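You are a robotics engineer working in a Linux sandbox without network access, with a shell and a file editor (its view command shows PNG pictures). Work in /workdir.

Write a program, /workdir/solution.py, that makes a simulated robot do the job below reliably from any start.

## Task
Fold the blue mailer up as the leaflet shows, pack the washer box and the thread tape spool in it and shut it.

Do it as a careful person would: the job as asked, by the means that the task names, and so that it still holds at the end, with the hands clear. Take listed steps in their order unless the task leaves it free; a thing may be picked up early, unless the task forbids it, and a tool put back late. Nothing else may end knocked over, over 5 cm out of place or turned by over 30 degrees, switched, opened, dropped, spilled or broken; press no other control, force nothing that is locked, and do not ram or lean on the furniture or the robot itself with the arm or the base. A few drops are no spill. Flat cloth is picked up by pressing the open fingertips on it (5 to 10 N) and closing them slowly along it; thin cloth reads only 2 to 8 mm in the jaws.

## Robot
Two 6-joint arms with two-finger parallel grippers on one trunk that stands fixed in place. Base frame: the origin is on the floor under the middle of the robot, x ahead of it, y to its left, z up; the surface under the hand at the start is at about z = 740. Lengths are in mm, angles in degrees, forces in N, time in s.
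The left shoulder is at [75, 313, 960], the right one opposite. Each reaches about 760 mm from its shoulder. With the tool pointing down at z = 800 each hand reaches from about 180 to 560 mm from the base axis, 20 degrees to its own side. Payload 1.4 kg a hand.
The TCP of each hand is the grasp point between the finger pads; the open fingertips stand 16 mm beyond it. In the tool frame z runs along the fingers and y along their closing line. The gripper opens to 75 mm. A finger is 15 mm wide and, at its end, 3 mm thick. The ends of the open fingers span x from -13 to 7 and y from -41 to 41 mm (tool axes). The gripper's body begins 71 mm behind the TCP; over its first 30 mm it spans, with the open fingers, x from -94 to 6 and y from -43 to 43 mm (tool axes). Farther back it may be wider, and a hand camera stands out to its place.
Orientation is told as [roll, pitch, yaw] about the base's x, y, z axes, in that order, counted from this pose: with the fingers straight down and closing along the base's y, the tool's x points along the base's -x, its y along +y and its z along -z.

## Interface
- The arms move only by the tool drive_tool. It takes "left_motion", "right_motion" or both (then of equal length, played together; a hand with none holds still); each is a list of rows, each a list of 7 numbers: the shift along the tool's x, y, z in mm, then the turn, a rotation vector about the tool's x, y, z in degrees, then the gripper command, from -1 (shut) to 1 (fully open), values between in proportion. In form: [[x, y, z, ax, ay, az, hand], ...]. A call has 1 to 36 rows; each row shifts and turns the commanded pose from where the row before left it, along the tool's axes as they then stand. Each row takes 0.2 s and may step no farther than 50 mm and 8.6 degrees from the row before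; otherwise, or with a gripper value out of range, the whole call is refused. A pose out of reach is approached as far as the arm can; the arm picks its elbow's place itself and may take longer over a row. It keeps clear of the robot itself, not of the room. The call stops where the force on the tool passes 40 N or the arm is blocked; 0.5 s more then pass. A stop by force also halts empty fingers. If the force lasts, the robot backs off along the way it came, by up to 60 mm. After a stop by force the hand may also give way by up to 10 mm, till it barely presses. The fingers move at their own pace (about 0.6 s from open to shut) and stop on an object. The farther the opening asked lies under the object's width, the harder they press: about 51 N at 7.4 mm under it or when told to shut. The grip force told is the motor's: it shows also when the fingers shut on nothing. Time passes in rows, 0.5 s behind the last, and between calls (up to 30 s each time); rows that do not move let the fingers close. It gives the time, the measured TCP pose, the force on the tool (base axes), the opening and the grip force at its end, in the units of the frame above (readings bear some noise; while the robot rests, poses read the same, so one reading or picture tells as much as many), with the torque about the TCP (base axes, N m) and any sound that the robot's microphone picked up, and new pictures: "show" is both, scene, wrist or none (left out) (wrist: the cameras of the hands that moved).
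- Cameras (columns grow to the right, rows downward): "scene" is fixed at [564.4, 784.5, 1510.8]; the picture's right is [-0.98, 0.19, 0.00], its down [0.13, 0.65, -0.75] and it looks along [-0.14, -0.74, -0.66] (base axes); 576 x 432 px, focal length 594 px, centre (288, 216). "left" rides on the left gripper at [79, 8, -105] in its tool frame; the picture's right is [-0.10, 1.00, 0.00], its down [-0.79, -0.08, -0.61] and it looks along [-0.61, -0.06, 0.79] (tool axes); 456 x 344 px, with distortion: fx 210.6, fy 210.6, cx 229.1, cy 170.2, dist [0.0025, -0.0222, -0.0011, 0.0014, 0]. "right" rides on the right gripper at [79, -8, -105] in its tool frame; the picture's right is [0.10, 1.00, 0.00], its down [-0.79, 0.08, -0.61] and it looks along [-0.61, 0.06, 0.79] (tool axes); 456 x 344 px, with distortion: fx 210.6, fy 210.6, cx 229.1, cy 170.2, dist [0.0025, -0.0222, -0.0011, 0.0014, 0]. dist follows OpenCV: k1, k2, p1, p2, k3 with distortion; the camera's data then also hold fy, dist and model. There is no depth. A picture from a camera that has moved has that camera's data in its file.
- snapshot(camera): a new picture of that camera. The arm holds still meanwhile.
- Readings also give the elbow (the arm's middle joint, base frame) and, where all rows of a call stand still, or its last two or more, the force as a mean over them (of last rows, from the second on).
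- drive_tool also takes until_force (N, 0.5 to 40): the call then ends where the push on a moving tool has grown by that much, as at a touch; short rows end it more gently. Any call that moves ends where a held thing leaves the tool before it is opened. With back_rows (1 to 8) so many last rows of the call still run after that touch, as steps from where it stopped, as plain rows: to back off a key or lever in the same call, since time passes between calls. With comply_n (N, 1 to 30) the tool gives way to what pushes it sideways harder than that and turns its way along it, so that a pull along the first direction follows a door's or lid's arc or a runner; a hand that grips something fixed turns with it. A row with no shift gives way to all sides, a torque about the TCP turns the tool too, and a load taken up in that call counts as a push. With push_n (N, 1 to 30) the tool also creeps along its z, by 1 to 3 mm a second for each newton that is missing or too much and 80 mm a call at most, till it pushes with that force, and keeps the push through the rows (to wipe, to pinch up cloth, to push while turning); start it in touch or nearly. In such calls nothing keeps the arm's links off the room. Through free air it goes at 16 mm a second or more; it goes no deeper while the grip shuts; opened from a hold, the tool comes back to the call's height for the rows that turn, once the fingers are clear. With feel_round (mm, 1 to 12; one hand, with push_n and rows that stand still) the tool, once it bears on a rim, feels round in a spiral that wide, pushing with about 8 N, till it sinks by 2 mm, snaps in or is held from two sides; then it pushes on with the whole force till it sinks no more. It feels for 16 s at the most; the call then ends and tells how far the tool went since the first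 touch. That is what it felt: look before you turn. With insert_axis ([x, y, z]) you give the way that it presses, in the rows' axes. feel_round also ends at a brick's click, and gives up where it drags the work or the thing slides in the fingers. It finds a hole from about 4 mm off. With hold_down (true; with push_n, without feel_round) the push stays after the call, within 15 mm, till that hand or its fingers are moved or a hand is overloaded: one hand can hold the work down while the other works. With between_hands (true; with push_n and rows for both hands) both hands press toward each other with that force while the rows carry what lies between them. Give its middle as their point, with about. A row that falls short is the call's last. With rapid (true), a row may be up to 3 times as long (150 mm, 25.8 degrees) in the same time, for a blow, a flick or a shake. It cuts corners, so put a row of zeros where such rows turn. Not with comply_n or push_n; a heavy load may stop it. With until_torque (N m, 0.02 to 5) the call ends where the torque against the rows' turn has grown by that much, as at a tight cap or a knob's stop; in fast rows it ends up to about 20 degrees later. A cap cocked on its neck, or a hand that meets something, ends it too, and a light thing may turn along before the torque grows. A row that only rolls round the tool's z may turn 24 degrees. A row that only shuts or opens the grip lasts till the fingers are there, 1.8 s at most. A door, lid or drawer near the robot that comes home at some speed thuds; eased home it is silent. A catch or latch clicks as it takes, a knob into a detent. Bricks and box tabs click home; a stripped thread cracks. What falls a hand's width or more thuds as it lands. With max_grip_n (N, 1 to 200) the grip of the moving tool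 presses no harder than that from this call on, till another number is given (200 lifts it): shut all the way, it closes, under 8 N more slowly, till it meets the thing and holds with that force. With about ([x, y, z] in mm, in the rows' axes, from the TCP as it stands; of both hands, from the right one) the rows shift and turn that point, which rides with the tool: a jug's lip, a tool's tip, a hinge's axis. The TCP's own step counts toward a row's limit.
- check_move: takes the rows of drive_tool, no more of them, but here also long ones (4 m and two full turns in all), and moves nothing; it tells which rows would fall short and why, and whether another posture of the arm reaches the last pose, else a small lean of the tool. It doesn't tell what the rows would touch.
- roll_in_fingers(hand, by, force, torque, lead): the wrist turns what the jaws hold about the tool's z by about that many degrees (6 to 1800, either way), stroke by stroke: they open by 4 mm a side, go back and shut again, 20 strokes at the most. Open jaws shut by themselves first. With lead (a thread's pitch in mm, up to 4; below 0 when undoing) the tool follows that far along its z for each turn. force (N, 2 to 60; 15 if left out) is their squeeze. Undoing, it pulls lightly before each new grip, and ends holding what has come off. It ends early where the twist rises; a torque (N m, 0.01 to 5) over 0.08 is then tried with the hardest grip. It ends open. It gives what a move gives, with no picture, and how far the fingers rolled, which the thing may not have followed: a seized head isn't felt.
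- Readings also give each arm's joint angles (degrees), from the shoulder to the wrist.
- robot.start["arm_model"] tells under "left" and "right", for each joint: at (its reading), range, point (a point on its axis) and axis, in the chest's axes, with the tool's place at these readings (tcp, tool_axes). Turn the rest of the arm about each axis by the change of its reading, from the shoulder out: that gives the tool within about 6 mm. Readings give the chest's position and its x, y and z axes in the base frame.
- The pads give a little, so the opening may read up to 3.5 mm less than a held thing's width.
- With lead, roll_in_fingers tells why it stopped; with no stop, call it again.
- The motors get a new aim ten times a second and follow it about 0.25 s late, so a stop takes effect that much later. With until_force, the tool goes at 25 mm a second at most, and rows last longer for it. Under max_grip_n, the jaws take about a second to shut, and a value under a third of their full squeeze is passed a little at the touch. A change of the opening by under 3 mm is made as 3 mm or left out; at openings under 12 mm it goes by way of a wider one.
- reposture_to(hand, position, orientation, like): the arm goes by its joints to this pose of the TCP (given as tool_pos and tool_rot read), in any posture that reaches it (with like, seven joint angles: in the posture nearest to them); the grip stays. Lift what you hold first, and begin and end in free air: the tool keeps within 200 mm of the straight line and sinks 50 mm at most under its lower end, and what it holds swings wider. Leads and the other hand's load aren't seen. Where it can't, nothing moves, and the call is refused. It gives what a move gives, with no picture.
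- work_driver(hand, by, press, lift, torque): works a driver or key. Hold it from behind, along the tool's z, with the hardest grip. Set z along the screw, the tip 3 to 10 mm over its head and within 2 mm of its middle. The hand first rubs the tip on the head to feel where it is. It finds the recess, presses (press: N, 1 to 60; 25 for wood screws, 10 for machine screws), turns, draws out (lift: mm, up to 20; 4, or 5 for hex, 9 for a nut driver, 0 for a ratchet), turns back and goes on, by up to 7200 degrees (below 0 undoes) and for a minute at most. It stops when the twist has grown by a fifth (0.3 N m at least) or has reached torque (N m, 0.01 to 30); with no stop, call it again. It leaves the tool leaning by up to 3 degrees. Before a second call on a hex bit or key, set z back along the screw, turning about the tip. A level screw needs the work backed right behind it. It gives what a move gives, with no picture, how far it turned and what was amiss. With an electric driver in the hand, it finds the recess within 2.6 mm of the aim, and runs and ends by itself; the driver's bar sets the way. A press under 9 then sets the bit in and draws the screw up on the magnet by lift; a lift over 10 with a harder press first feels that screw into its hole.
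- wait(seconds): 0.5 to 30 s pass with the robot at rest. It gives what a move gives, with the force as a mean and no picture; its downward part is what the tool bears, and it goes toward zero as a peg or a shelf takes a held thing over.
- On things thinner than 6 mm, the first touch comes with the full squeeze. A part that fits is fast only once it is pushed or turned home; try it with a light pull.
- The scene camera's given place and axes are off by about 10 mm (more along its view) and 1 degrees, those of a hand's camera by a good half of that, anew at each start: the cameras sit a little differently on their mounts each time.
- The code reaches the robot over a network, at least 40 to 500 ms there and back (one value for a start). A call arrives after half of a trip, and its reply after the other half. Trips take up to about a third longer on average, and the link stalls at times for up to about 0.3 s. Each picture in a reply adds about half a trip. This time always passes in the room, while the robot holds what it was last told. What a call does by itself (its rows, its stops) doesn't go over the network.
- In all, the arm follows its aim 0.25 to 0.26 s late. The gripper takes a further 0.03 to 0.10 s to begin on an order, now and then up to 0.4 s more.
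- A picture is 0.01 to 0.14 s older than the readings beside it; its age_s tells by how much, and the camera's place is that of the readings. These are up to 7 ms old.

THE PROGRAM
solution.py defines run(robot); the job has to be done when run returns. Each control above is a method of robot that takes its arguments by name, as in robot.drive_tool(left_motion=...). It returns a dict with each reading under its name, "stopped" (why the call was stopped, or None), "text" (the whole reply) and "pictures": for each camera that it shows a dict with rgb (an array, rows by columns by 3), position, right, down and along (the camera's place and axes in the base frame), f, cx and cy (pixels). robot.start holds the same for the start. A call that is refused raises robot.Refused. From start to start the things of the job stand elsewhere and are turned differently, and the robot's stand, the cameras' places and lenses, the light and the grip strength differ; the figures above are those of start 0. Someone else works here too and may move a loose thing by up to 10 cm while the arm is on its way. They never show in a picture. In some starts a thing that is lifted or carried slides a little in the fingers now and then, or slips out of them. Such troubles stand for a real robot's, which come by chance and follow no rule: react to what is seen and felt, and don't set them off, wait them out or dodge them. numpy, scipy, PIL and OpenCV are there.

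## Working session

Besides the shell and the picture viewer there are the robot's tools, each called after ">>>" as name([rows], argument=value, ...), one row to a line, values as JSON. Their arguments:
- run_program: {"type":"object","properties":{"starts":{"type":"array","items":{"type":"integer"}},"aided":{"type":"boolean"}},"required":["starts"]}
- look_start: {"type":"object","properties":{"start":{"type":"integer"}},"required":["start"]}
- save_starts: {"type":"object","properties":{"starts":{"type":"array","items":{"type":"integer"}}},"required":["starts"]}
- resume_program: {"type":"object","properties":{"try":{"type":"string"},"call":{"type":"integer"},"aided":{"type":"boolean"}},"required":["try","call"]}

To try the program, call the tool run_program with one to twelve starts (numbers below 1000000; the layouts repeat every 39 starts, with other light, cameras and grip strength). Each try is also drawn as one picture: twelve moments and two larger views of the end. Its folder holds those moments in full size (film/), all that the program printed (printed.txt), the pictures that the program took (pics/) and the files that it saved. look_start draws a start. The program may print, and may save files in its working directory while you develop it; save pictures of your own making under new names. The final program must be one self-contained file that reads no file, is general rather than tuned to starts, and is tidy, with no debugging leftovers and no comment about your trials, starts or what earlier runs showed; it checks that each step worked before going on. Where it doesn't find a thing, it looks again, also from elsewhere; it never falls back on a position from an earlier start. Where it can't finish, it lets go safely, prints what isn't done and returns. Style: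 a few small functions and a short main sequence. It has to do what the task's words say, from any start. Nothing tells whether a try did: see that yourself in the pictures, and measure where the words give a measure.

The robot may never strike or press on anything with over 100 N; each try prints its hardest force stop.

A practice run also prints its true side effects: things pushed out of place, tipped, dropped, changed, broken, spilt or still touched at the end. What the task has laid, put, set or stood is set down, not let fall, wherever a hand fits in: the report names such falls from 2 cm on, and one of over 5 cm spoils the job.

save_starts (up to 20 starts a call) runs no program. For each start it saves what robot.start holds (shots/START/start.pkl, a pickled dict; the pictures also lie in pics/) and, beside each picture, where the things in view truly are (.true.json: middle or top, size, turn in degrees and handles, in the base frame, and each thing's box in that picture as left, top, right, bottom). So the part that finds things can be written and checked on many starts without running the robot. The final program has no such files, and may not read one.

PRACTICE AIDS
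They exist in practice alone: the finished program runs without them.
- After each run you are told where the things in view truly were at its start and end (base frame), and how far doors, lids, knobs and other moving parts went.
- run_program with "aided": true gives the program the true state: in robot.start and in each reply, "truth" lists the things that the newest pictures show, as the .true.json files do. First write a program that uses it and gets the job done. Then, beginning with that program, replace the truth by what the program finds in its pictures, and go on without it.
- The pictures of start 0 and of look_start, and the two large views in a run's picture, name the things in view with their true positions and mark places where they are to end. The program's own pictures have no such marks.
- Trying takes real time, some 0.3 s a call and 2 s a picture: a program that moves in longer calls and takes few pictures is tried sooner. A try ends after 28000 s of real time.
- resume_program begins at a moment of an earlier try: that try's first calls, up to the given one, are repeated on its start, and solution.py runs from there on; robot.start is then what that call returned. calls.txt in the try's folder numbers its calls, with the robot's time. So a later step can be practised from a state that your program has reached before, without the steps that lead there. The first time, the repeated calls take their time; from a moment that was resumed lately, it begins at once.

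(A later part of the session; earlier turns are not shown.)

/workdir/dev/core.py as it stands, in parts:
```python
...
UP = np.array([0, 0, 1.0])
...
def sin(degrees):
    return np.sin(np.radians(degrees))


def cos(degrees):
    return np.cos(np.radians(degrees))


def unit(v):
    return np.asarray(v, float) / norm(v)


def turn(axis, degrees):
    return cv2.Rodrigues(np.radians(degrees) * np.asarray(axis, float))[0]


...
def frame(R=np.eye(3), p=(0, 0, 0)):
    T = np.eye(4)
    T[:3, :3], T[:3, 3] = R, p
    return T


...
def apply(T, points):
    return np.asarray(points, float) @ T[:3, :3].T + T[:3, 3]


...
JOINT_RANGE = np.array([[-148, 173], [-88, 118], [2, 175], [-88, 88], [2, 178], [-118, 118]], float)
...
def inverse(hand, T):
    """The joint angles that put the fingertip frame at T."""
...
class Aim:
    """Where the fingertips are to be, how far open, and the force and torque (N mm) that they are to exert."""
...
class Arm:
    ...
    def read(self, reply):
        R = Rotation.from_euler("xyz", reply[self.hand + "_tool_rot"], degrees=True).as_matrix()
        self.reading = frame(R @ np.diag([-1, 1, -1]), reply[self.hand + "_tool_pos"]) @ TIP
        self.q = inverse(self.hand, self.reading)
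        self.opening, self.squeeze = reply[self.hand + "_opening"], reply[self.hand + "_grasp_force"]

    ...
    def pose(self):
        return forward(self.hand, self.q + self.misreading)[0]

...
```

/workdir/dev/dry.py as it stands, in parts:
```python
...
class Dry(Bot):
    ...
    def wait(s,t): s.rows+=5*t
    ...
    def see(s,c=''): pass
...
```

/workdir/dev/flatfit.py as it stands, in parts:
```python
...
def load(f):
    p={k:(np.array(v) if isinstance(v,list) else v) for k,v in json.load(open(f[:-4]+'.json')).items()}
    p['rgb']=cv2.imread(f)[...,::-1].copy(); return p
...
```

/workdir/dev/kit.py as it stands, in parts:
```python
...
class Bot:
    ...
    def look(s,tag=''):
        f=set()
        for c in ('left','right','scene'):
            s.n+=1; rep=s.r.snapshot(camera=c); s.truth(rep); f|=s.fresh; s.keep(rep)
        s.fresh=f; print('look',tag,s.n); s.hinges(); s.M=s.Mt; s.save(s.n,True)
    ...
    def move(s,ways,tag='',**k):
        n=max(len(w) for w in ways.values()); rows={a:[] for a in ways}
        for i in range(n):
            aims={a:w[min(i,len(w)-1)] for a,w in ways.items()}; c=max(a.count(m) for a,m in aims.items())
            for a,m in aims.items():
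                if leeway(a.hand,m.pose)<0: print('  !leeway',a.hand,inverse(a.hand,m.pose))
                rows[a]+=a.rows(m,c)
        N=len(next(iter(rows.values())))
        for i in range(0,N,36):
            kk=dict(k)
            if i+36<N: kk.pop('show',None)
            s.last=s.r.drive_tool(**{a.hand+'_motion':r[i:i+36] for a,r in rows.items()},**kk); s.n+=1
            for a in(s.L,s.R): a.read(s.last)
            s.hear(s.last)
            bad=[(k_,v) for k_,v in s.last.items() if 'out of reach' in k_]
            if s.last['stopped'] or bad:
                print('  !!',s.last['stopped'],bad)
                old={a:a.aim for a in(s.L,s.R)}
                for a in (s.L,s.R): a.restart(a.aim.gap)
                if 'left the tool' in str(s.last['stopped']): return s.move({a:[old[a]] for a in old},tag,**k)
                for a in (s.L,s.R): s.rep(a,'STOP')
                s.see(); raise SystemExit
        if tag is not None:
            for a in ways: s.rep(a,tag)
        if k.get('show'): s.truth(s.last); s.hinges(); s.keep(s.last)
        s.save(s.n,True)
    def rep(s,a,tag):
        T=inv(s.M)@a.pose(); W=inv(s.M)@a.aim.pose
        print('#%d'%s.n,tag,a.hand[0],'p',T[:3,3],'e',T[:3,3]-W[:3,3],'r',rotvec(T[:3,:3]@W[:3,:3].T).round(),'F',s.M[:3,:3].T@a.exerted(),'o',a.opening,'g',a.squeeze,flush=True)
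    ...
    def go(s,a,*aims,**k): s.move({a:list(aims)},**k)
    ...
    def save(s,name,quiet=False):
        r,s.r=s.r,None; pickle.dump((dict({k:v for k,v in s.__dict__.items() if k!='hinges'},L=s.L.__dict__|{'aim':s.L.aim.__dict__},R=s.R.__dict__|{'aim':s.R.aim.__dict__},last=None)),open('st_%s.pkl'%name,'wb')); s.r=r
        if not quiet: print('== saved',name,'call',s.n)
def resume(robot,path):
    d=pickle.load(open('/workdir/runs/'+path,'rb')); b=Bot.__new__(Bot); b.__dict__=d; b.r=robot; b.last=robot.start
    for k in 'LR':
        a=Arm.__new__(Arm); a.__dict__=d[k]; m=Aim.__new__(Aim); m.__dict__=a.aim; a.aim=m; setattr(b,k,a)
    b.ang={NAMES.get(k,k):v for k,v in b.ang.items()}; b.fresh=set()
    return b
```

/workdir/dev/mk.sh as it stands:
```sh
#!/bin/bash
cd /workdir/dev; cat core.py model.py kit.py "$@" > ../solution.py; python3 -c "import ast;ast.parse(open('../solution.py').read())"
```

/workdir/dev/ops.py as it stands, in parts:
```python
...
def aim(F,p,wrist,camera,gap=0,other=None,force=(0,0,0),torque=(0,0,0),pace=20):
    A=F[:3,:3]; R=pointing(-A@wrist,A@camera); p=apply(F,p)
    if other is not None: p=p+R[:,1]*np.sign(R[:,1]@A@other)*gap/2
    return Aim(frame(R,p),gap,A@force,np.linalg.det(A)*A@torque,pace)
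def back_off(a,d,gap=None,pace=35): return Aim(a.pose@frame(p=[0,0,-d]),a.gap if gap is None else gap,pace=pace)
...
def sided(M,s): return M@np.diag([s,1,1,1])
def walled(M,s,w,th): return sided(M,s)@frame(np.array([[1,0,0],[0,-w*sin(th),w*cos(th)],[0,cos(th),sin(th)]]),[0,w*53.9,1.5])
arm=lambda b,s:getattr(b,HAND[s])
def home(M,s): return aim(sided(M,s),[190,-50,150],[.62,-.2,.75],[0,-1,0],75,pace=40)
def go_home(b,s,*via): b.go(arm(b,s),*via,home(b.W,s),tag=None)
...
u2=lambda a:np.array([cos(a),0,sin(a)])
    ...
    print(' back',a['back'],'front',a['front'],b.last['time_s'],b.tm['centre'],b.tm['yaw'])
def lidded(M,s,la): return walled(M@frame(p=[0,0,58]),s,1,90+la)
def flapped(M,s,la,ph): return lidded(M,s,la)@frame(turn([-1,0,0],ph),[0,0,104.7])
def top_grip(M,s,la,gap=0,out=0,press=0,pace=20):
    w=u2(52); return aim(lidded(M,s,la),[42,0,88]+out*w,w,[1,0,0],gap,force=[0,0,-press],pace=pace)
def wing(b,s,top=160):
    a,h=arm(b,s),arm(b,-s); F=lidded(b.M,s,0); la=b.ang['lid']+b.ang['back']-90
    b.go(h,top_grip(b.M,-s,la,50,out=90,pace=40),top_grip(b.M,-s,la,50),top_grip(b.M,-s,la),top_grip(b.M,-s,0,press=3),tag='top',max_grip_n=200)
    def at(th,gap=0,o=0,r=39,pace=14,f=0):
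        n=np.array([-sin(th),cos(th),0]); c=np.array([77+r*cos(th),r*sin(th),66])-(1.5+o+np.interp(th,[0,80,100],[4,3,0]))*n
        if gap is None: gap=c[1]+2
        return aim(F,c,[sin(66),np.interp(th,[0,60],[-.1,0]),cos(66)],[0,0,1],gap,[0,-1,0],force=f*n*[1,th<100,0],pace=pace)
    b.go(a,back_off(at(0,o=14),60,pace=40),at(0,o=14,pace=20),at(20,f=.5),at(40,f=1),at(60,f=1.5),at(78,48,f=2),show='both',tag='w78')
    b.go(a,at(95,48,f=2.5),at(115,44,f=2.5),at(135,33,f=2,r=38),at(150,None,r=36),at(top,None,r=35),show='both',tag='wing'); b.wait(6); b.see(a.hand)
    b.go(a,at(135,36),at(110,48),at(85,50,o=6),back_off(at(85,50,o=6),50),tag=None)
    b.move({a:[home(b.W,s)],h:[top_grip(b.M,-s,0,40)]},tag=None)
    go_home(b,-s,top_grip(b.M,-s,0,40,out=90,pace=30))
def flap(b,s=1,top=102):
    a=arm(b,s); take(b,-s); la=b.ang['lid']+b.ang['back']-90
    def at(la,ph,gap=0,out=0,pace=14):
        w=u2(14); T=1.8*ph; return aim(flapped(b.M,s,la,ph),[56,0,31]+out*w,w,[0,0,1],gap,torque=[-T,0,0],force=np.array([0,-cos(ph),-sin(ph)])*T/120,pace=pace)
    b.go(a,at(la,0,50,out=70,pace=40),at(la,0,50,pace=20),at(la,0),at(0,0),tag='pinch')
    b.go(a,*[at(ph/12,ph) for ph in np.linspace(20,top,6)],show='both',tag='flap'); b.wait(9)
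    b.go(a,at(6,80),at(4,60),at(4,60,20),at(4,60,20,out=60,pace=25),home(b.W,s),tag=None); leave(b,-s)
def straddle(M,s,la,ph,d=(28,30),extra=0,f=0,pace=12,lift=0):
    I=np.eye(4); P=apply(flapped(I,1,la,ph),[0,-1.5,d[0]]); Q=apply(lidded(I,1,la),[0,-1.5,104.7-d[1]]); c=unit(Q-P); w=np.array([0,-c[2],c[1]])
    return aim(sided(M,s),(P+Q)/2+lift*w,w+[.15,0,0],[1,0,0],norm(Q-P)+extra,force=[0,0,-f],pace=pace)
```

```bash
cd /workdir/dev; python3 - <<'E'
s=open('ops.py').read()
s=s[:s.index('def lidded')]+'''def lidded(M,s,la): return walled(M@frame(p=[0,0,58]),s,1,90+la)
def flapped(M,s,la,ph): return lidded(M,s,la)@frame(turn([-1,0,0],ph),[0,0,104.7])
TILT=55
def lid_grip(M,s,la,gap=0,out=0,press=0,pace=20):
    w=u2(90-TILT); return aim(lidded(M,s,la),[52,0,58]+out*w,w,[0,0,1],gap,force=[0,0,-press],pace=pace)
def flap_grip(M,s,la,ph,gap=0,out=0,press=0,pace=20):
    w=u2(90-45); F=flapped(M,s,la,ph); return aim(F,[44,0,22]+out*w,w,[1,0,0],gap,force=F[:3,:3].T@[0,0,-press],pace=pace)
def lean(b): return b.ang['lid']+b.ang['back']-90
def hold_lid(b,s):
    g=lambda la=lean(b),*a,**k:lid_grip(b.M,s,la,*a,**k)
    b.go(arm(b,s),g(gap=56,out=125,pace=40),g(gap=56,pace=25),g(),g(0,press=2),g(0,press=2),tag='lid',max_grip_n=200)
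def hold_flap(b,s):
    g=lambda *a,**k:flap_grip(b.M,s,lean(b),b.ang['flap'],*a,**k)
    b.go(arm(b,s),g(40,out=70,pace=40),g(40),g(),g(press=3),g(press=3),tag='flapgrip',max_grip_n=200)
def release(b,s,d,gap=36):
    a=arm(b,s); o=Aim(a.aim.pose,gap); go_home(b,s,Aim(a.aim.pose),o,back_off(o,d))
def wing(b,s,top=160):
    a=arm(b,s); F=lidded(b.M,s,lean(b))
    def at(th,gap=0,o=0,r=39,pace=14,f=0):
        n=np.array([-sin(th),cos(th),0]); c=np.array([77+r*cos(th),r*sin(th),64])-(1.5+o+np.interp(th,[0,80,100],[4,3,0]))*n
        if gap is None: gap=c[1]+2
        return aim(F,c,[sin(TILT),np.interp(th,[0,60],[-.06,0]),cos(TILT)],[0,0,1],gap,[0,-1,0],force=f*n*[1,th<100,0],pace=pace)
    b.go(a,back_off(at(0,o=14),50,pace=40),at(0,o=14,pace=20),at(20,f=.5),at(40,f=1),at(60,f=1.5),at(78,48,f=2),show='both',tag='w78')
    b.go(a,at(95,48,f=2.5),at(115,44,f=2.5),at(135,33,f=2,r=38),show='both',tag='w135')
    b.go(a,at(150,None,r=36),at(top,None,r=35),show='both',tag='wing'); b.wait(6); b.see(a.hand)
    go_home(b,s,at(135,36),at(110,48),at(85,50,o=6),back_off(at(85,50,o=6),50))
def flap(b,s=1,top=104):
    a=arm(b,s); F=lidded(b.M,s,lean(b))
    def at(ph,o=0,f=0,pace=14):
        n=np.array([0,cos(ph),-sin(ph)]); c=np.array([30,38*sin(ph),104.7+38*cos(ph)])-(1.5+o+np.interp(ph,[0,90],[4,4]))*n
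        return aim(F,c,[sin(42),np.interp(ph,[0,90],[-.06,.3]),cos(42)],[1,0,0],0,force=f*n,pace=pace)
    b.go(a,back_off(at(0,o=14),70,pace=40),at(0,o=14,pace=20),*[at(ph,f=ph/22) for ph in np.linspace(20,top,6)],show='both',tag='flap'); b.wait(9); b.see(a.hand)
    b.go(a,at(80,f=2),at(55,o=8),back_off(at(55,o=8),60),tag=None)
def straddle(M,s,la,ph,d=(28,30),extra=0,f=0,pace=12,lift=0):
    I=np.eye(4); P=apply(flapped(I,1,la,ph),[0,-1.5,d[0]]); Q=apply(lidded(I,1,la),[0,-1.5,104.7-d[1]]); c=Q-P
    if c[2]<0: c=np.array([0,norm(c),0])
    w=unit([0,-c[2],c[1]])
    return aim(sided(M,s),P+c/2+lift*w,w+[.15,0,0],[1,0,0],norm(c)+extra,force=[0,0,-f],pace=pace)
'''
open('ops.py','w').write(s)
E
cat > t11.py <<'E'
exec(open('/workdir/dev/dry.py').read())
for x,y,yaw in ((400,0,-90),(380,0,-90),(380,-135,-90),(380,-135,-80)):
    W=frame(turn(UP,yaw),[x,y,740]); print('== y',x,y,yaw)
    A=dict(front=89,back=89,lid=0,flap=0,**{k+S:90 for S in 'LR' for k in ('outer','top','inner','fear','bear')})
    b=Dry(W,A); b.skip={'wingL','wingR','lid'}; hold_lid(b,-1); wing(b,1); b.ang['wingR']=90; b.skip={'flap'}; flap(b); b.ang['flap']=60; release(b,-1,125); hold_flap(b,1); b.skip={'wingL','lid'}; wing(b,-1); b.ang['wingL']=90; release(b,1,70); print(b.rows/5)
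    for la,ph in ((0,60),(20,60),(40,60),(52,112),(68,108)):
        a=straddle(W,1,la,ph); print(inverse('right',a.pose),end='')
    print()
E
python3 t11.py
```

```text
== y 400 0 -90
lid     l J6=10@4.0
w78     r 
w135    r J6=9@3.0
wing    r J6=8@2.0 palm:wingR=11@2.0
-       r J6=9@1.0
flap    r J4=2@1.0
-       r 
-       l J6=10@1.0 tip:lid=0@1.0 tip:wingL=0@1.0 fing:lid=1@1.0 fing:wingL=0@1.0
flapgrip r 
w78     l 
w135    l J6=9@3.0
wing    l J6=8@2.0 palm:wingL=11@2.0
-       l J6=9@1.0
-       r tip:flap=0@0.5 fing:flap=0@0.5
63.6
[ 39.  65.  14.  96.  83. -51.][ 42.  49.  48.  78.  84. -48.][ 44.  41.  67.  65.  84. -45.][ 50.  32.  93.  39.  96. -42.][ 56.  28. 110.  17. 108. -41.]
== y 380 0 -90
lid     l J6=9@4.0
w78     r 
w135    r J6=8@3.0
wing    r J6=7@2.0 palm:wingR=11@2.0
-       r J6=8@1.0
flap    r J4=8@1.0
-       r 
-       l J6=9@1.0 tip:lid=0@1.0 tip:wingL=0@1.0 fing:lid=1@1.0 fing:wingL=0@1.0
flapgrip r 
w78     l 
w135    l J6=8@3.0
wing    l J6=7@2.0 palm:wingL=11@2.0
-       l J6=8@1.0
-       r tip:flap=0@0.5 fing:flap=0@0.5
63.6
[ 40.  59.  24.  91.  83. -50.][ 43.  44.  57.  74.  84. -46.][ 46.  38.  74.  63.  84. -44.][ 52.  29.  97.  37.  96. -40.][ 58.  26. 113.  17. 110. -38.]
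== y 380 -135 -90
lid     l J6=-16@2.0
w78     r J4=-3@1.0
w135    r 
wing    r palm:wingR=11@2.0
-       r 
flap    r J4=-8@1.0
-       r 
-       l J6=-16@1.0 tip:lid=0@1.0 tip:wingL=0@1.0 fing:lid=1@1.0 fing:wingL=0@1.0
flapgrip r 
w78     l J6=-12@6.0
w135    l J6=-17@3.0
wing    l J6=-18@2.0 palm:wingL=11@2.0
-       l J6=-17@1.0
-       r tip:flap=0@0.5 fing:flap=0@0.5
63.6
[ 26.  32.  72.  72.  82. -64.][ 28.  24.  88.  64.  82. -61.][ 31.  19. 101.  55.  83. -59.][ 36.  11. 123.  29.  92. -55.][ 43.   7. 141.   4. 103. -53.]
== y 380 -135 -80
lid     l J6=-29@2.0
w78     r J4=-32@1.0
w135    r 
wing    r palm:wingR=11@2.0
-       r J4=-2@4.0
flap    r J4=-32@1.0
-       r 
-       l J6=-29@1.0 tip:lid=0@1.0 tip:wingL=0@1.0 fing:lid=1@1.0 fing:wingL=0@1.0
flapgrip r J6=2@1.0
w78     l J6=-27@5.0
w135    l J6=-30@3.0
wing    l J6=-31@1.0 palm:wingL=11@2.0
-       l J6=-30@1.0
-       r J6=2@3.0 tip:flap=0@0.5 fing:flap=0@0.5
63.6
[ 27.  33.  71.  73.  82. -73.][ 29.  24.  88.  65.  82. -71.][ 31.  19. 102.  56.  82. -69.][ 34.   9. 125.  28.  88. -67.][ 39.   4. 145.   2.  96. -65.]
```

```bash
cd /workdir/dev; cat > t12.py <<'E'
exec(open('/workdir/dev/dry.py').read())
class Lee(Dry):
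    def move(s,ways,tag='',**k):
        for a,w in ways.items():
            for m in w:
                q=inverse(a.hand,m.pose); lee=np.minimum(q-JOINT_RANGE[:,0],JOINT_RANGE[:,1]-q); lee[2]=min(lee[2],(q[2]-22)/2)
                if lee.min()<s.worst[0]: s.worst=(lee.min(),'%s%s:J%d'%(a.hand[0],tag or '',lee.argmin()+1))
                m.gap=a.aim.gap if m.gap is None else m.gap; a.aim=m
for TILT in (45,55,65):
  for x,y in ((400,0),(380,0),(400,-60),(400,-116),(370,-146)):
    o=[]
    for yaw in (-90,-95,-100,-105,-110,-115):
        W=frame(turn(UP,yaw),[x,y,740])
        b=Lee(W,dict(back=89,lid=0,flap=60)); b.worst=(99,'')
        hold_lid(b,-1); wing(b,1); flap(b);release(b,-1,125); hold_flap(b,1); wing(b,-1); release(b,1,70); o.append('%4.0f %-10s'%b.worst)
    print(TILT,x,'%4d'%y,*o)
E
python3 t12.py
```

```text
45 400    0    2 rflap:J4      2 rwing:J6     -5 rwing:J6    -17 lw78:J4     -21 llid:J4     -25 rwing:J6  
45 380    0    8 lwing:J6      1 rwing:J6     -6 rwing:J6    -12 rwing:J6    -20 lw78:J4     -26 rwing:J6  
45 400  -60   -3 rflap:J4      5 lwing:J6      7 rwing:J6    -12 lw78:J4     -15 llid:J4     -18 llid:J4   
45 400 -116  -11 rflap:J4     -3 lwing:J6      4 lwing:J6     -6 lw78:J4      -9 llid:J4     -13 llid:J4   
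45 370 -146  -16 lwing:J6     -9 lwing:J6     -3 lwing:J6      4 rflapgrip:J3   -6 lw78:J4      -9 llid:J4   
55 400    0    2 rflap:J4      0 rwing:J6     -8 rwing:J6    -21 lw78:J4     -25 llid:J4     -29 rwing:J6  
55 380    0    7 lwing:J6     -1 rwing:J6     -9 rwing:J6    -16 rwing:J6    -24 lw78:J4     -30 rwing:J6  
55 400  -60   -4 lwing:J6      3 lwing:J6      7 rwing:J6    -14 lw78:J4     -18 llid:J4     -21 llid:J4   
55 400 -116  -14 lwing:J6     -6 lwing:J6      1 lwing:J6     -6 lw78:J4     -10 lw78:J4     -15 lw78:J4   
55 370 -146  -20 lwing:J6    -13 lwing:J6     -6 lwing:J6      2 lwing:J6     -6 lw78:J4     -10 lw78:J4   
65 400    0    2 rflap:J4     -5 rwing:J6    -14 rwing:J6    -27 lw78:J4     -31 llid:J4     -35 rwing:J6  
65 380    0    3 lwing:J6     -6 rwing:J6    -15 rwing:J6    -27 lw78:J4     -31 llid:J4     -36 rwing:J6  
65 400  -60  -11 lwing:J6     -2 lwing:J6      3 rwing:J6    -18 lw78:J4     -23 lw78:J4     -27 lw78:J4   
65 400 -116  -21 lwing:J6    -13 lwing:J6     -5 lwing:J6     -8 lw78:J4     -14 lw78:J4     -20 lw78:J4   
65 370 -146  -28 lwing:J6    -21 lwing:J6    -13 lwing:J6     -4 lwing:J6     -8 lw78:J4     -14 lw78:J4   
```

```bash
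cd /workdir/dev; python3 - <<'E'
s=open('ops.py').read()
s=s.replace("TILT=55","TILT=64").replace("aim(lidded(M,s,la),[52,0,58]+out*w,w,[0,0,1]","aim(lidded(M,s,la),[54,0,28]+out*w,w,[0,0,-1]")
s=s.replace("o=0,r=39,pace=14,f=0","o=0,r=33,pace=14,f=0").replace("r*sin(th),64])","r*sin(th),40])").replace("cos(TILT)],[0,0,1],gap,[0,-1,0]","cos(TILT)],[0,0,-1],gap,[0,-1,0]")
s=s.replace("at(78,48,f=2)","at(78,44,f=2)").replace("at(95,48,f=2.5),at(115,44,f=2.5),at(135,33,f=2,r=38)","at(95,44,f=3),at(115,39,f=3),at(135,28,f=2)").replace("at(150,None,r=36),at(top,None,r=35)","at(150,None,r=31),at(top,None,r=30)").replace("at(135,36),at(110,48),at(85,50,o=6),back_off(at(85,50,o=6),50)","at(135,32),at(110,43),at(85,46,o=6),back_off(at(85,46,o=6),45)")
s=s.replace("[sin(42),np.interp(ph,[0,90],[-.06,.3]),cos(42)]","[sin(FT),np.interp(ph,[0,90],[-.03,.3]),cos(FT)]").replace("TILT=64","TILT=64; FT=50").replace("back_off(at(0,o=14),70,pace=40),at(0,o=14,pace=20),*[at(ph","back_off(at(0,o=14),55,pace=40),at(0,o=14,pace=20),*[at(ph")
open('ops.py','w').write(s)
E
sed -i 's/for TILT in (45,55,65)/for TILT,FT in ((64,35),(64,50),(64,60))/; s/(-90,-95,-100,-105,-110,-115)/(-85,-90,-95,-100,-105,-110)/; s/print(TILT,/print(TILT,FT,/' t12.py; python3 t12.py
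```

```text
64 35 400    0  -11 rflap:J4      3 rflap:J4     11 lw78:J4      -5 lw78:J4     -26 lw78:J4     -31 llid:J4   
64 35 380    0    1 rflap:J4      9 rflap:J4     11 lw78:J6       1 lw78:J4     -15 lw78:J4     -31 lw78:J4   
64 35 400  -60   -8 rflap:J4      2 rflap:J4      9 rflap:J4     11 rflapgrip:J3  -16 lw78:J4     -21 lw78:J4   
64 35 400 -116  -20 rw78:J4     -10 rw78:J6      -4 rw78:J6       2 rw78:J6      -4 lw78:J4     -12 lw78:J4   
64 35 370 -146  -20 rw78:J6     -17 rw78:J6     -13 rw78:J6      -9 rw78:J6      -4 rw78:J6      -4 lw78:J4   
64 50 400    0   10 rflap:J4     18 rflapgrip:J3   11 lw78:J4      -5 lw78:J4     -26 lw78:J4     -31 llid:J4   
64 50 380    0   11 rw78:J6      15 rflapgrip:J3   11 lw78:J6       1 lw78:J4     -15 lw78:J4     -31 lw78:J4   
64 50 400  -60   -6 rw78:J4       3 rw78:J6      10 rw78:J6      11 rflapgrip:J3  -16 lw78:J4     -21 lw78:J4   
64 50 400 -116  -20 rw78:J4     -10 rw78:J6      -4 rw78:J6       2 rw78:J6      -4 lw78:J4     -12 lw78:J4   
64 50 370 -146  -20 rw78:J6     -17 rw78:J6     -13 rw78:J6      -9 rw78:J6      -4 rw78:J6      -4 lw78:J4   
64 60 400    0   11 rw78:J4      18 rflapgrip:J3   11 lw78:J4      -5 lw78:J4     -26 lw78:J4     -31 llid:J4   
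64 60 380    0   11 rw78:J6      15 rflapgrip:J3   11 lw78:J6       1 lw78:J4     -15 lw78:J4     -31 lw78:J4   
64 60 400  -60   -6 rw78:J4       3 rw78:J6      10 rw78:J6      11 rflapgrip:J3  -16 lw78:J4     -21 lw78:J4   
64 60 400 -116  -20 rw78:J4     -10 rw78:J6      -4 rw78:J6       2 rw78:J6      -4 lw78:J4     -12 lw78:J4   
64 60 370 -146  -20 rw78:J6     -17 rw78:J6     -13 rw78:J6      -9 rw78:J6      -4 rw78:J6      -4 lw78:J4   
```

```bash
cd /workdir/dev; sed -i 's/for TILT,FT in ((64,35),(64,50),(64,60))/for TILT,FT in ((64,55),(58,55))/; s/((400,0),(380,0),(400,-60),(400,-116),(370,-146))/((400,-95),(420,-75),(440,-55),(460,-35),(440,-75),(420,-20))/;s/(-85,-90,-95,-100,-105,-110)/(-86,-90,-93,-96,-99,-102)/' t12.py; python3 t12.py
```

```text
64 55 400  -95  -12 rw78:J4      -5 rw78:J6      -2 rw78:J6       2 rw78:J6       6 rw78:J6       8 rflapgrip:J3
64 55 420  -75  -13 rw78:J4      -1 rw78:J4       4 rw78:J6       8 rw78:J6      11 lw78:J3      -9 lw78:J4   
64 55 440  -55  -17 rw78:J4      -0 rw78:J4       9 rw78:J4      10 lw78:J4      -9 lw78:J4     -13 lw78:J4   
64 55 460  -35  -20 rw78:J4      -6 rflap:J4      9 lw78:J4      -9 lw78:J4     -13 lw78:J4     -17 lw78:J4   
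64 55 440  -75  -27 rw78:J4      -7 rw78:J4       3 rw78:J4       9 rw78:J6      -5 lw78:J4      -9 lw78:J4   
64 55 420  -20    3 rw78:J4      14 rw78:J6      18 lw78:J4       8 lw78:J4      -5 lw78:J4     -20 lw78:J4   
58 55 400  -95   -5 rw78:J4       2 rw78:J6       6 rw78:J6       9 rw78:J6      10 rflapgrip:J3    8 rflapgrip:J3
58 55 420  -75   -5 rflap:J4      5 rw78:J4      11 rw78:J6      15 rflapgrip:J3   10 lw78:J3      -7 lw78:J4   
58 55 440  -55  -15 rflap:J4      4 rflap:J4     12 rflap:J4     10 lw78:J3      -7 lw78:J4     -10 lw78:J4   
58 55 460  -35  -16 rw78:J4      -6 rflap:J4      9 lw78:J3      -7 lw78:J4     -10 lw78:J4     -13 lw78:J4   
58 55 440  -75  -18 rflap:J4     -1 rflap:J4      7 rflap:J4     10 lw78:J3      -4 lw78:J3      -7 lw78:J4   
58 55 420  -20    6 rflap:J4     17 rflap:J4     19 rflapgrip:J3   11 lw78:J4       1 lw78:J4     -16 lw78:J4   
```

```bash
cd /workdir/dev; sed -i 's/np.interp(th,\[0,60\],\[-.06,0\])/np.interp(th,[80,135],[.14,.05])/; s/TILT=64; FT=50/TILT=63; FT=55/; s/np.interp(ph,\[0,90\],\[-.03,.3\])/np.interp(ph,[0,90],[.06,.3])/' ops.py;  sed -i 's/for TILT,FT in ((64,55),(58,55))/for TILT,FT in ((63,55),)/; s/((400,-95),(420,-75),(440,-55),(460,-35),(440,-75),(420,-20))/((400,0),(400,-60),(400,-95),(400,-116),(420,-75),(440,-55),(440,-75),(420,-20))/' t12.py; python3 t12.py; sed -i 's/((400,0,-90),(380,0,-90),(380,-135,-90),(380,-135,-80))/((400,0,-90),(410,-100,-99))/' t11.py; python3 t11.py
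```

```text
63 55 400    0   20 rflapgrip:J3   18 rflapgrip:J3   17 r:J3         15 l:J6          8 llid:J4      -1 llid:J4   
63 55 400  -60   18 rflapgrip:J3   15 rflapgrip:J3   13 r:J3         12 rflapgrip:J3   11 r:J3         10 rflapgrip:J3
63 55 400  -95   12 rflap:J4     15 rflapgrip:J3   13 rflapgrip:J3   11 rflapgrip:J3   10 rflapgrip:J3    8 rflapgrip:J3
63 55 400 -116    7 rw78:J6      13 rw78:J6      13 rflapgrip:J3   11 rflapgrip:J3    9 rflapgrip:J3    8 rflapgrip:J3
63 55 420  -75   13 rflap:J4     19 rflapgrip:J3   17 r:J3         15 rflapgrip:J3   13 rflapgrip:J3   12 llid:J4   
63 55 440  -55   13 rflap:J4     22 rflap:J3     21 r:J3         19 rflapgrip:J3   12 llid:J4      -3 llid:J4   
63 55 440  -75    9 rflap:J4     18 rflap:J4     20 r:J3         19 rflapgrip:J3   15 llid:J3       3 llid:J4   
63 55 420  -20   22 rflap:J3     21 rflapgrip:J3   19 rflapgrip:J3   18 llid:J4       8 llid:J4      -2 llid:J4   
== y 400 0 -90
lid     l palm:wingL=0@2.0
w78     r 
w135    r palm:wingR=6@3.0
wing    r fing:flap=0@2.0 palm:wingR=2@2.0
-       r palm:wingR=7@1.0
flap    r 
-       r 
-       l tip:lid=0@1.0 tip:wingL=0@1.0 fing:lid=0@1.0 fing:wingL=0@1.0 palm:wingL=1@1.0
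flapgrip r 
w78     l 
w135    l palm:wingL=6@3.0
wing    l fing:flap=0@2.0 palm:wingL=2@2.0
-       l palm:wingL=7@1.0
-       r tip:flap=0@0.5 fing:flap=0@0.5
62.0
[ 39.  65.  14.  96.  83. -51.][ 42.  49.  48.  78.  84. -48.][ 44.  41.  67.  65.  84. -45.][ 50.  32.  93.  39.  96. -42.][ 56.  28. 110.  17. 108. -41.]
== y 410 -100 -99
lid     l palm:wingL=0@2.0
w78     r 
w135    r palm:wingR=6@3.0
wing    r fing:flap=0@2.0 palm:wingR=2@2.0
-       r palm:wingR=7@1.0
flap    r 
-       r 
-       l tip:lid=0@1.0 tip:wingL=0@1.0 fing:lid=0@1.0 fing:wingL=0@1.0 palm:wingL=1@1.0
flapgrip r 
w78     l 
w135    l palm:wingL=6@3.0
wing    l fing:flap=0@2.0 palm:wingL=2@2.0
-       l palm:wingL=7@1.0
-       r tip:flap=0@0.5 fing:flap=0@0.5
61.2
[ 27.  43.  54.  77.  83. -54.][ 30.  34.  73.  68.  83. -51.][ 33.  29.  87.  58.  84. -48.][ 39.  21. 109.  33.  95. -44.][ 45.  19. 125.  12. 108. -42.]
```

```bash
cd /workdir/dev; sed -i 's/\[54,0,28\]+out/[59,0,28]+out/; s/r\*sin(th),40\])/r*sin(th),36])/; s/TILT=63/TILT=65/' ops.py; cat > e25.py <<'E'
def lidst(b):
    a=b.ang; print('      ',' '.join('%s=%.0f'%(k,a[k])+'?'*(k not in b.fresh) for k in ('lid','flap','wingL','wingR','back')),b.tm['centre'],b.tm['yaw'],b.tm['tilt'],b.last['time_s'])
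def run(robot):
    b=resume(robot,'040_start0/st_two.pkl'); b.hinges=lambda:lidst(b)
    hold_lid(b,-1); wing(b,1); b.see('right'); flap(b); b.move({b.R:[home(b.W,1)]},tag=None); release(b,-1,125); b.look('flap'); b.save('flap')
    hold_flap(b,1); wing(b,-1); release(b,1,70); b.look('wings'); b.save('wings')
E
./mk.sh ops.py e25.py; python3 t11.py | head -13
```

```text
== y 400 0 -90
lid     l palm:wingL=6@2.0
w78     r 
w135    r palm:wingR=5@3.0
wing    r fing:flap=3@2.0 palm:wingR=1@2.0
-       r palm:wingR=6@1.0
flap    r 
-       r 
-       l tip:lid=0@1.0 tip:wingL=0@1.0 fing:lid=0@1.0 fing:wingL=0@1.0 palm:wingL=6@1.0
flapgrip r 
w78     l 
w135    l palm:wingL=5@3.0
wing    l fing:flap=2@2.0 palm:wingL=1@2.0
```

>>> resume_program(try="040_start0", call=147, aided=true)

```text
start 0: the program ran to its end; ended at 417 s after 28 calls; force stops 0; side effects: none; picture: runs/041_start0/film.png
truly, at the start (base frame, mm): blue mailer middle [364.0, 16.0, 741.0], turned -137.0 degrees; washer box middle [567.0, 229.0, 749.0], turned -178.0 degrees; blue mailer inside top [366.0, 13.0, 743.0], turned -137.0 degrees; thread tape spool middle [633.0, 96.0, 748.0], turned 35.0 degrees; blue mailer right outer wall middle [278.0, -65.0, 741.0], turned to -0.0 degrees (shut 90.0, open 0.0); blue mailer right wall top middle [254.0, -87.0, 741.0], turned to 0.0 degrees (shut 90.0, open 0.0); blue mailer right front ear middle [229.0, 1.0, 741.0], turned to -0.0 degrees (shut 90.0, open 0.0); blue mailer right inner wall middle [231.0, -109.0, 741.0], turned to 0.0 degrees (shut 90.0, open 0.0); blue mailer right back ear middle [340.0, -118.0, 741.0], turned to 0.0 degrees (shut 90.0, open 0.0); blue mailer front wall middle [307.0, 76.0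, 741.0], turned to -0.0 degrees (shut 90.0, open 0.0); blue mailer back wall middle [421.0, -45.0, 741.0], turned to -0.0 degrees (shut 90.0, open 0.0); blue mailer right lid wing middle [405.0, -172.0, 741.0], turned to 0.0 degrees (shut 90.0, open 0.0); blue mailer lid middle [476.0, -104.0, 741.0], turned to -0.0 degrees (shut 90.0, open 0.0); blue mailer left front ear middle [387.0, 149.0, 741.0], turned to -0.0 degrees (shut 90.0, open 0.0); blue mailer left outer wall middle [449.0, 96.0, 741.0], turned to -0.0 degrees (shut 90.0, open 0.0); blue mailer left back ear middle [499.0, 30.0, 741.0], turned to 0.0 degrees (shut 90.0, open 0.0)
truly, at the end (base frame, mm): blue mailer middle [374.0, -8.0, 741.0], turned -92.0 degrees; washer box middle [567.0, 229.0, 749.0], turned -178.0 degrees; blue mailer inside top [378.0, -8.0, 743.0], turned -92.0 degrees; thread tape spool middle [633.0, 96.0, 748.0], turned 35.0 degrees; blue mailer right lid wing middle [415.0, -105.0, 853.0], turned to 27.6 degrees (shut 90.0, open 0.0); blue mailer left lid wing middle [410.0, 67.0, 853.0], turned to 94.5 degrees (shut 90.0, open 0.0); blue mailer right wall top middle [371.0, -93.0, 800.0], turned to 89.0 degrees (shut 90.0, open 0.0); blue mailer left wall top middle [377.0, 78.0, 800.0], turned to 88.6 degrees (shut 90.0, open 0.0); blue mailer right outer wall middle [371.0, -96.0, 771.0], turned to 89.5 degrees (shut 90.0, open 0.0); blue mailer left outer wall middle [377.0, 81.0, 771.0], turned to 89.5 degrees (shut 90.0, open 0.0); blue mailer right inner wall middle [371.0, -89.0, 771.0], turned to 90.3 degrees (shut 90.0, open 0.0); blue mailer left inner wall middle [377.0, 74.0, 771.0], turned to 90.7 degrees (shut 90.0, open 0.0); blue mailer tuck flap middle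 [416.0, -9.0, 926.0], turned to 30.2 degrees (shut 90.0, open 0.0); blue mailer lid middle [428.0, -10.0, 852.0], turned to -0.3 degrees (shut 90.0, open 0.0); blue mailer front wall middle [320.0, -6.0, 770.0], turned to 89.5 degrees (shut 90.0, open 0.0); blue mailer back wall middle [428.0, -10.0, 771.0], turned to 90.1 degrees (shut 90.0, open 0.0)
truly, parts that move: blue mailer right outer wall turns from 90 (shut) to 0 (open) degrees: -0 at the start, -0 to 90.4 on the way, 89.5 at the end; blue mailer right wall top turns from 90 (shut) to 0 (open) degrees: 0 at the start, 0 to 99.2 on the way, 89 at the end; blue mailer right front ear turns from 90 (shut) to 0 (open) degrees: -0 at the start, -0 to 90 on the way, 89.5 at the end; blue mailer right inner wall turns from 90 (shut) to 0 (open) degrees: 0 at the start, 0 to 103.1 on the way, 90.3 at the end; blue mailer right back ear turns from 90 (shut) to 0 (open) degrees: 0 at the start, 0 to 0 on the way, 0 at the end; blue mailer front wall turns from 90 (shut) to 0 (open) degrees: -0 at the start, -0 to 89.5 on the way, 89.5 at the end; blue mailer back wall turns from 90 (shut) to 0 (open) degrees: -0 at the start, -0 to 90.1 on the way, 90.1 at the end; blue mailer right lid wing turns from 90 (shut) to 0 (open) degrees: 0 at the start, -1.4 to 56.6 on the way, 27.6 at the end
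#148 lid l p [-59.8  51.9  88. ] e [-0.8 -2.   0.5] r [-1.  0.  0.] F [ 0.1 -0.2 -2.2] o 2.2 g 51.3
#149 w78 r p [96.7 51.8 97.2] e [5.  6.7 1.5] r [ 1. -0. -0.] F [-4.4 -0.1 -1.4] o 44.0 g 0.2
       lid=-1 flap=-0 wingL=2 wingR=57 back=90 [385.0, -3.0, 742.0] -92.0 0 347.1
#150 w135 r p [76.5 63.8 98.1] e [21.  19.5  2.4] r [ 3. -1. -4.] F [-10.3   0.   -5.4] o 27.5 g 0.1
       lid=-1 flap=-0 wingL=2 wingR=39 back=90 [387.0, 2.0, 742.0] -91.0 1 348.3
#151 wing r p [65.1 63.3 94.1] e [15.4 13.5 -1.5] r [ 1. -2. -3.] F [-5.8 -0.3 -2.3] o 13.0 g 0.1
       lid=-0 flap=-0 wingL=2 wingR=47 back=90 [387.0, 2.0, 742.0] -91.0 1 349.4
       lid=-0 flap=-0 wingL=2 wingR=47 back=90 [387.0, 2.0, 742.0] -91.0 1 349.4
       lid=-1 flap=-0 wingL=1 wingR=28 back=90 [377.0, -8.0, 742.0] -92.0 1 360.4
#156 flap r p [ 34.9  32.3 171.9] e [ 4.9 14.3 10.7] r [ 3. -0. -1.] F [-2.5  0.8 -6.9] o 0.0 g 38.9
       lid=2 flap=54 wingL=1 wingR=28 back=90 [376.0, -7.0, 744.0] -93.0 3 365.9
       lid=2 flap=55 wingL=1 wingR=28 back=90 [376.0, -7.0, 744.0] -93.0 3 365.9
look flap 164
       lid=-0 flap=30 wingL=1 wingR=28 back=90 [379.0, -8.0, 741.0] -92.0 0 386.5
== saved flap call 164
#165 flapgrip r p [ 46.3  42.7 180.1] e [ 2.3 -0.6 -3.1] r [-1. -0. -0.] F [-0.5  0.2 -3.2] o 2.0 g 51.0
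#166 w78 l p [-95.9  46.6  93.4] e [-4.3  2.1 -2.2] r [1. 1. 1.] F [ 1.9 -2.3  0.1] o 43.5 g 0.0
       lid=-2 flap=32 wingL=76 wingR=28 back=90 [370.0, -6.0, 742.0] -91.0 0 397.7
#167 w135 l p [-58.5  41.   92.3] e [-3.  -2.6 -3.3] r [-0.  1.  1.] F [ 1.3 -0.7  0.7] o 27.8 g 0.1
       lid=0 flap=32 wingL=137 wingR=28 back=90 [371.0, -8.0, 744.0] -92.0 3 399.0
#168 wing l p [-55.7  46.9  92.2] e [-6.  -2.3 -3.3] r [-1.  1.  1.] F [1.9 0.3 0.2] o 13.8 g 1.6
       lid=-0 flap=32 wingL=160 wingR=28 back=90 [371.0, -8.0, 743.0] -92.0 2 400.0
       lid=-0 flap=32 wingL=160 wingR=28 back=90 [371.0, -8.0, 744.0] -92.0 2 400.0
look wings 175
       lid=-0 flap=30 wingL=94 wingR=28 back=90 [374.0, -8.0, 741.0] -92.0 0 416.4
== saved wings call 175
```

```bash
cd /workdir/dev; python3 - <<'E'
s=open('ops.py').read()
a=s.index('def hold_lid'); z=s.index('def straddle')
s=s[:a]+'''def grasped(b,h,pose):
    b.holder=h.hand; b.grip=inv(pose)@b.M; follow(b)
def follow(b):
    T=(b.L if b.holder=='left' else b.R).pose()@b.grip
    b.M=frame(turn(UP,np.degrees(np.arctan2(T[1,0],T[0,0]))),[*T[:2,3],740])
def work(b,a,*aims,**k):
    h=b.L if a is b.R else b.R; base=h.aim.load-getattr(h,'bracing',0); ways=[]
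    for m in aims:
        F=m.load[:3]; Fh=F*[1,1,0]; p=m.pose[:3,3]; q=apply(inv(b.M),p)
        h.bracing=-np.r_[Fh,np.cross(p-h.aim.pose[:3,3],Fh)+np.cross(b.M[:3,1]*(q[1]-54),F-Fh)]
        ways.append(Aim(h.aim.pose,None,*np.split(base+h.bracing,2),pace=m.pace))
    b.move({a:list(aims),h:ways},**k); follow(b)
def hold_lid(b,s):
    g=lambda la=lean(b),*a,**k:lid_grip(b.M,s,la,*a,**k); h=arm(b,s)
    b.go(h,g(gap=56,out=125,pace=40),g(gap=56,pace=25),g(),g(0,press=3),g(0,press=3),tag='lid',max_grip_n=200); grasped(b,h,h.aim.pose)
def hold_flap(b,s):
    g=lambda *a,**k:flap_grip(b.M,s,lean(b),b.ang['flap'],*a,**k); h=arm(b,s)
    b.go(h,g(40,out=70,pace=40),g(40),g(),g(press=5),g(press=5),tag='flapgrip',max_grip_n=200); grasped(b,h,h.aim.pose)
def release(b,s,d,gap=36):
    a=arm(b,s); o=Aim(a.aim.pose,gap); go_home(b,s,Aim(a.aim.pose),o,back_off(o,d))
def wing(b,s,top=160):
    a=arm(b,s)
    def at(th,gap=0,o=0,r=35,pace=14,f=0):
        n=np.array([-sin(th),cos(th),0]); c=np.array([77+r*cos(th),r*sin(th),np.interp(th,[90,150],[48,36])])-(1.5+o+np.interp(th,[0,80,100],[4,3,0]))*n
        if gap is None: gap=c[1]+2
        return aim(lidded(b.M,s,lean(b)),c,[sin(TILT),np.interp(th,[0,60,95,135],[.14,.25,.25,.05]),cos(TILT)],[0,0,-1],gap,[0,-1,0],force=f*n*[1,th<100,0],pace=pace)
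    work(b,a,back_off(at(0,o=14),50,pace=40),at(0,o=14,pace=20),at(20,f=.9),at(40,f=1.7),show='wrist',tag='w40')
    work(b,a,at(60,f=2.3),at(78,46,f=2.9),show='wrist',tag='w78')
    work(b,a,at(95,46,f=3.3),at(115,41,f=3),at(135,29,f=2),show='wrist',tag='w135')
    work(b,a,at(150,None,r=32),at(top,None,r=31),show='wrist',tag='wing'); b.wait(6)
    work(b,a,at(135,32,f=1),at(110,43),at(85,46,o=6),back_off(at(85,46,o=6),45),home(b.W,s),tag=None)
def flap(b,s=1,top=104):
    a=arm(b,s)
    def at(ph,o=0,f=0,pace=14):
        n=np.array([0,cos(ph),-sin(ph)]); c=np.array([30,40*sin(ph),104.7+40*cos(ph)])-(1.5+o+np.interp(ph,[0,90],[4,4]))*n
        return aim(lidded(b.M,s,lean(b)),c,[sin(FT),np.interp(ph,[0,90],[.06,.3]),cos(FT)],[1,0,0],0,force=f*n,pace=pace)
    work(b,a,back_off(at(0,o=14),55,pace=40),at(0,o=14,pace=20),*[at(ph,f=ph/20) for ph in (20,40)],show='wrist',tag='f40')
    work(b,a,*[at(ph,f=ph/21) for ph in (58,75)],show='wrist',tag='f75')
    work(b,a,*[at(ph,f=ph/23) for ph in (90,top)],show='wrist',tag='flap'); b.wait(9); b.see(a.hand)
    work(b,a,at(80,f=2),at(55,o=8),back_off(at(55,o=8),60),home(b.W,s),tag=None)
'''+s[z:]
s+='''def lidst(b):
    a=b.ang; print('      ',' '.join('%s=%.0f'%(k,a[k])+'?'*(k not in b.fresh) for k in ('lid','flap','wingL','wingR','back')),b.tm['centre'],b.tm['yaw'],b.tm['tilt'],'M',b.M[:2,3],'%.1f'%np.degrees(np.arctan2(b.M[1,0],b.M[0,0])),b.last['time_s'])
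'''
open('ops.py','w').write(s)
s=open('kit.py').read()
s=s.replace("for a in ways: s.rep(a,tag)","s.rep(next(iter(ways)),tag)")
open('kit.py','w').write(s)
E
cat > e25.py <<'E'
def run(robot):
    b=resume(robot,'040_start0/st_two.pkl'); b.hinges=lambda:lidst(b)
    hold_lid(b,-1); wing(b,1); b.see('right'); flap(b); release(b,-1,125); b.look('flap'); b.save('flap')
    hold_flap(b,1); wing(b,-1); release(b,1,70); b.look('wings'); b.save('wings')
E
./mk.sh ops.py e25.py
```

```text
(no output)
```

>>> resume_program(try="040_start0", call=147, aided=true)

```text
start 0: the program ran to its end; ended at 420 s after 29 calls; force stops 0; side effects: none; picture: runs/042_start0/film.png
truly, at the start (base frame, mm): blue mailer middle [364.0, 16.0, 741.0], turned -137.0 degrees; washer box middle [567.0, 229.0, 749.0], turned -178.0 degrees; blue mailer inside top [366.0, 13.0, 743.0], turned -137.0 degrees; thread tape spool middle [633.0, 96.0, 748.0], turned 35.0 degrees; blue mailer right outer wall middle [278.0, -65.0, 741.0], turned to -0.0 degrees (shut 90.0, open 0.0); blue mailer right wall top middle [254.0, -87.0, 741.0], turned to 0.0 degrees (shut 90.0, open 0.0); blue mailer right front ear middle [229.0, 1.0, 741.0], turned to -0.0 degrees (shut 90.0, open 0.0); blue mailer right inner wall middle [231.0, -109.0, 741.0], turned to 0.0 degrees (shut 90.0, open 0.0); blue mailer right back ear middle [340.0, -118.0, 741.0], turned to 0.0 degrees (shut 90.0, open 0.0); blue mailer front wall middle [307.0, 76.0, 741.0], turned to -0.0 degrees (shut 90.0, open 0.0); blue mailer back wall middle [421.0, -45.0, 741.0], turned to -0.0 degrees (shut 90.0, open 0.0); blue mailer right lid wing middle [405.0, -172.0, 741.0], turned to 0.0 degrees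 (shut 90.0, open 0.0); blue mailer lid middle [476.0, -104.0, 741.0], turned to -0.0 degrees (shut 90.0, open 0.0); blue mailer left front ear middle [387.0, 149.0, 741.0], turned to -0.0 degrees (shut 90.0, open 0.0); blue mailer left outer wall middle [449.0, 96.0, 741.0], turned to -0.0 degrees (shut 90.0, open 0.0); blue mailer left back ear middle [499.0, 30.0, 741.0], turned to 0.0 degrees (shut 90.0, open 0.0)
truly, at the end (base frame, mm): blue mailer middle [372.0, 10.0, 741.0], turned -91.0 degrees; washer box middle [567.0, 229.0, 749.0], turned -178.0 degrees; blue mailer inside top [376.0, 10.0, 743.0], turned -91.0 degrees; thread tape spool middle [633.0, 96.0, 748.0], turned 35.0 degrees; blue mailer left lid wing middle [407.0, 85.0, 853.0], turned to 95.9 degrees (shut 90.0, open 0.0); blue mailer left wall top middle [373.0, 96.0, 800.0], turned to 88.6 degrees (shut 90.0, open 0.0); blue mailer right lid wing middle [404.0, -66.0, 853.0], turned to 94.4 degrees (shut 90.0, open 0.0); blue mailer left outer wall middle [373.0, 99.0, 771.0], turned to 89.5 degrees (shut 90.0, open 0.0); blue mailer right wall top middle [370.0, -75.0, 800.0], turned to 89.0 degrees (shut 90.0, open 0.0); blue mailer left inner wall middle [373.0, 92.0, 771.0], turned to 90.7 degrees (shut 90.0, open 0.0); blue mailer right outer wall middle [370.0, -78.0, 771.0], turned to 89.5 degrees (shut 90.0, open 0.0); blue mailer right inner wall middle [370.0, -71.0, 771.0], turned to 90.3 degrees (shut 90.0, open 0.0); blue mailer tuck flap middle [414.0, 10.0, 926.0], turned to 31.6 degrees (shut 90.0, open 0.0); blue mailer lid middle [427.0, 9.0, 852.0], turned to -0.9 degrees (shut 90.0, open 0.0); blue mailer front wall middle [318.0, 11.0, 770.0], turned to 89.5 degrees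 (shut 90.0, open 0.0); blue mailer back wall middle [426.0, 9.0, 771.0], turned to 90.1 degrees (shut 90.0, open 0.0)
truly, parts that move: blue mailer right outer wall turns from 90 (shut) to 0 (open) degrees: -0 at the start, -0 to 89.5 on the way, 89.5 at the end; blue mailer right wall top turns from 90 (shut) to 0 (open) degrees: 0 at the start, 0 to 89 on the way, 89 at the end; blue mailer right front ear turns from 90 (shut) to 0 (open) degrees: -0 at the start, -0 to -0 on the way, -0 at the end; blue mailer right inner wall turns from 90 (shut) to 0 (open) degrees: 0 at the start, 0 to 90.3 on the way, 90.3 at the end; blue mailer right back ear turns from 90 (shut) to 0 (open) degrees: 0 at the start, 0 to 0 on the way, 0 at the end; blue mailer front wall turns from 90 (shut) to 0 (open) degrees: -0 at the start, -0 to 89.5 on the way, 89.5 at the end; blue mailer back wall turns from 90 (shut) to 0 (open) degrees: -0 at the start, -0 to 90.1 on the way, 90.1 at the end; blue mailer right lid wing turns from 90 (shut) to 0 (open) degrees: 0 at the start, -1.4 to 165.8 on the way, 94.4 at the end
85 back=90 [386.0, -4.0, 742.0] -91.0 1 M [391.8   3.1] -89.8 348.0
#151 w135 r p [53.6 39.6 98.4] e [-0.5 -3.2 -0.1] r [-1.  1.  0.] F [-1.4 -0.1 -1. ] o 29.5 g 0.4
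       lid=-0 flap=-0 wingL=1 wingR=140 back=90 [387.0, -4.0, 742.0] -91.0 0 M [390.5   1.1] -89.9 349.6
#152 wing r p [51.  47.3 95.6] e [ 2.3 -1.9  0.1] r [-0.  0. -0.] F [-0.9 -0.2 -1.3] o 11.8 g 0.7
       lid=0 flap=-0 wingL=1 wingR=166 back=90 [387.0, -4.0, 742.0] -91.0 1 M [390.5   1.3] -89.8 350.6
       lid=0 flap=-0 wingL=1 wingR=94 back=90 [387.0, -4.0, 742.0] -91.0 0 M [390.6   2. ] -89.7 361.6
#156 f40 r p [ 31.9  42.7 203.9] e [1.9 9.5 5.4] r [ 3.  0. -1.] F [-0.1 -3.2 -2. ] o 0.0 g 39.2
       lid=1 flap=16 wingL=1 wingR=94 back=90 [385.0, -3.0, 741.0] -92.0 0 M [390.6   2. ] -89.7 366.7
#157 f75 r p [ 32.3  24.2 191.3] e [ 2.3  8.2 11.6] r [ 2.  0. -0.] F [-3.2  0.5 -6.6] o 0.0 g 39.4
       lid=1 flap=43 wingL=1 wingR=94 back=90 [385.0, -3.0, 742.0] -92.0 0 M [390.9   3.4] -89.9 367.8
#158 flap r p [ 30.3  31.3 176.9] e [ 0.3 18.5 17.4] r [ 5.  1. -2.] F [ 0.1 -1.5 -5. ] o 0.0 g 39.8
       lid=1 flap=56 wingL=1 wingR=94 back=90 [385.0, -3.0, 742.0] -92.0 0 M [390.3   3. ] -90.1 368.8
       lid=0 flap=57 wingL=1 wingR=94 back=90 [385.0, -3.0, 742.0] -92.0 0 M [388.6   1.6] -90.5 368.8
look flap 165
       lid=-0 flap=32 wingL=1 wingR=94 back=90 [384.0, -4.0, 741.0] -92.0 0 M [388.4   2.2] -90.3 389.0
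== saved flap call 165
#166 flapgrip r p [ 44.8  41.8 178.9] e [ 0.8 -0.7 -4. ] r [-0. -0. -0.] F [ 1.3 -1.5 -3.3] o 2.0 g 51.0
#167 w40 l p [-111.3   40.6  109. ] e [-4.3  5.3  1.5] r [1. 0. 1.] F [ 2.9 -1.6 -1.4] o 0.0 g 39.9
       lid=-0 flap=32 wingL=31 wingR=94 back=90 [381.0, -2.0, 741.0] -91.0 0 M [382.6  -5.6] -92.1 399.9
#168 w78 l p [-93.   37.8 105. ] e [ 1.8 -5.3 -2.5] r [-1. -0. -0.] F [ 1.4 -1.3  0.3] o 46.0 g 0.0
       lid=-1 flap=33 wingL=92 wingR=94 back=90 [377.0, -1.0, 742.0] -91.0 0 M [383.8  -4.4] -92.2 401.1
#169 w135 l p [-55.8  42.5  99.2] e [-1.7 -0.9  0.5] r [-0. -0.  0.] F [ 2.1 -0.4 -1.2] o 29.2 g 0.3
       lid=-1 flap=34 wingL=136 wingR=94 back=90 [376.0, -2.0, 743.0] -91.0 1 M [380.4  -0.7] -91.3 402.7
#170 wing l p [-53.3  49.9  95.3] e [-4.5  0.7 -0.3] r [-0.  0.  1.] F [ 2.   0.  -1.4] o 13.2 g 1.1
       lid=-0 flap=34 wingL=163 wingR=94 back=90 [377.0, -2.0, 743.0] -92.0 2 M [381.   -2.6] -91.5 403.8
look wings 176
       lid=-1 flap=32 wingL=96 wingR=94 back=90 [372.0, 10.0, 741.0] -91.0 0 M [373.4  10.3] -90.7 420.1
== saved wings call 176
```

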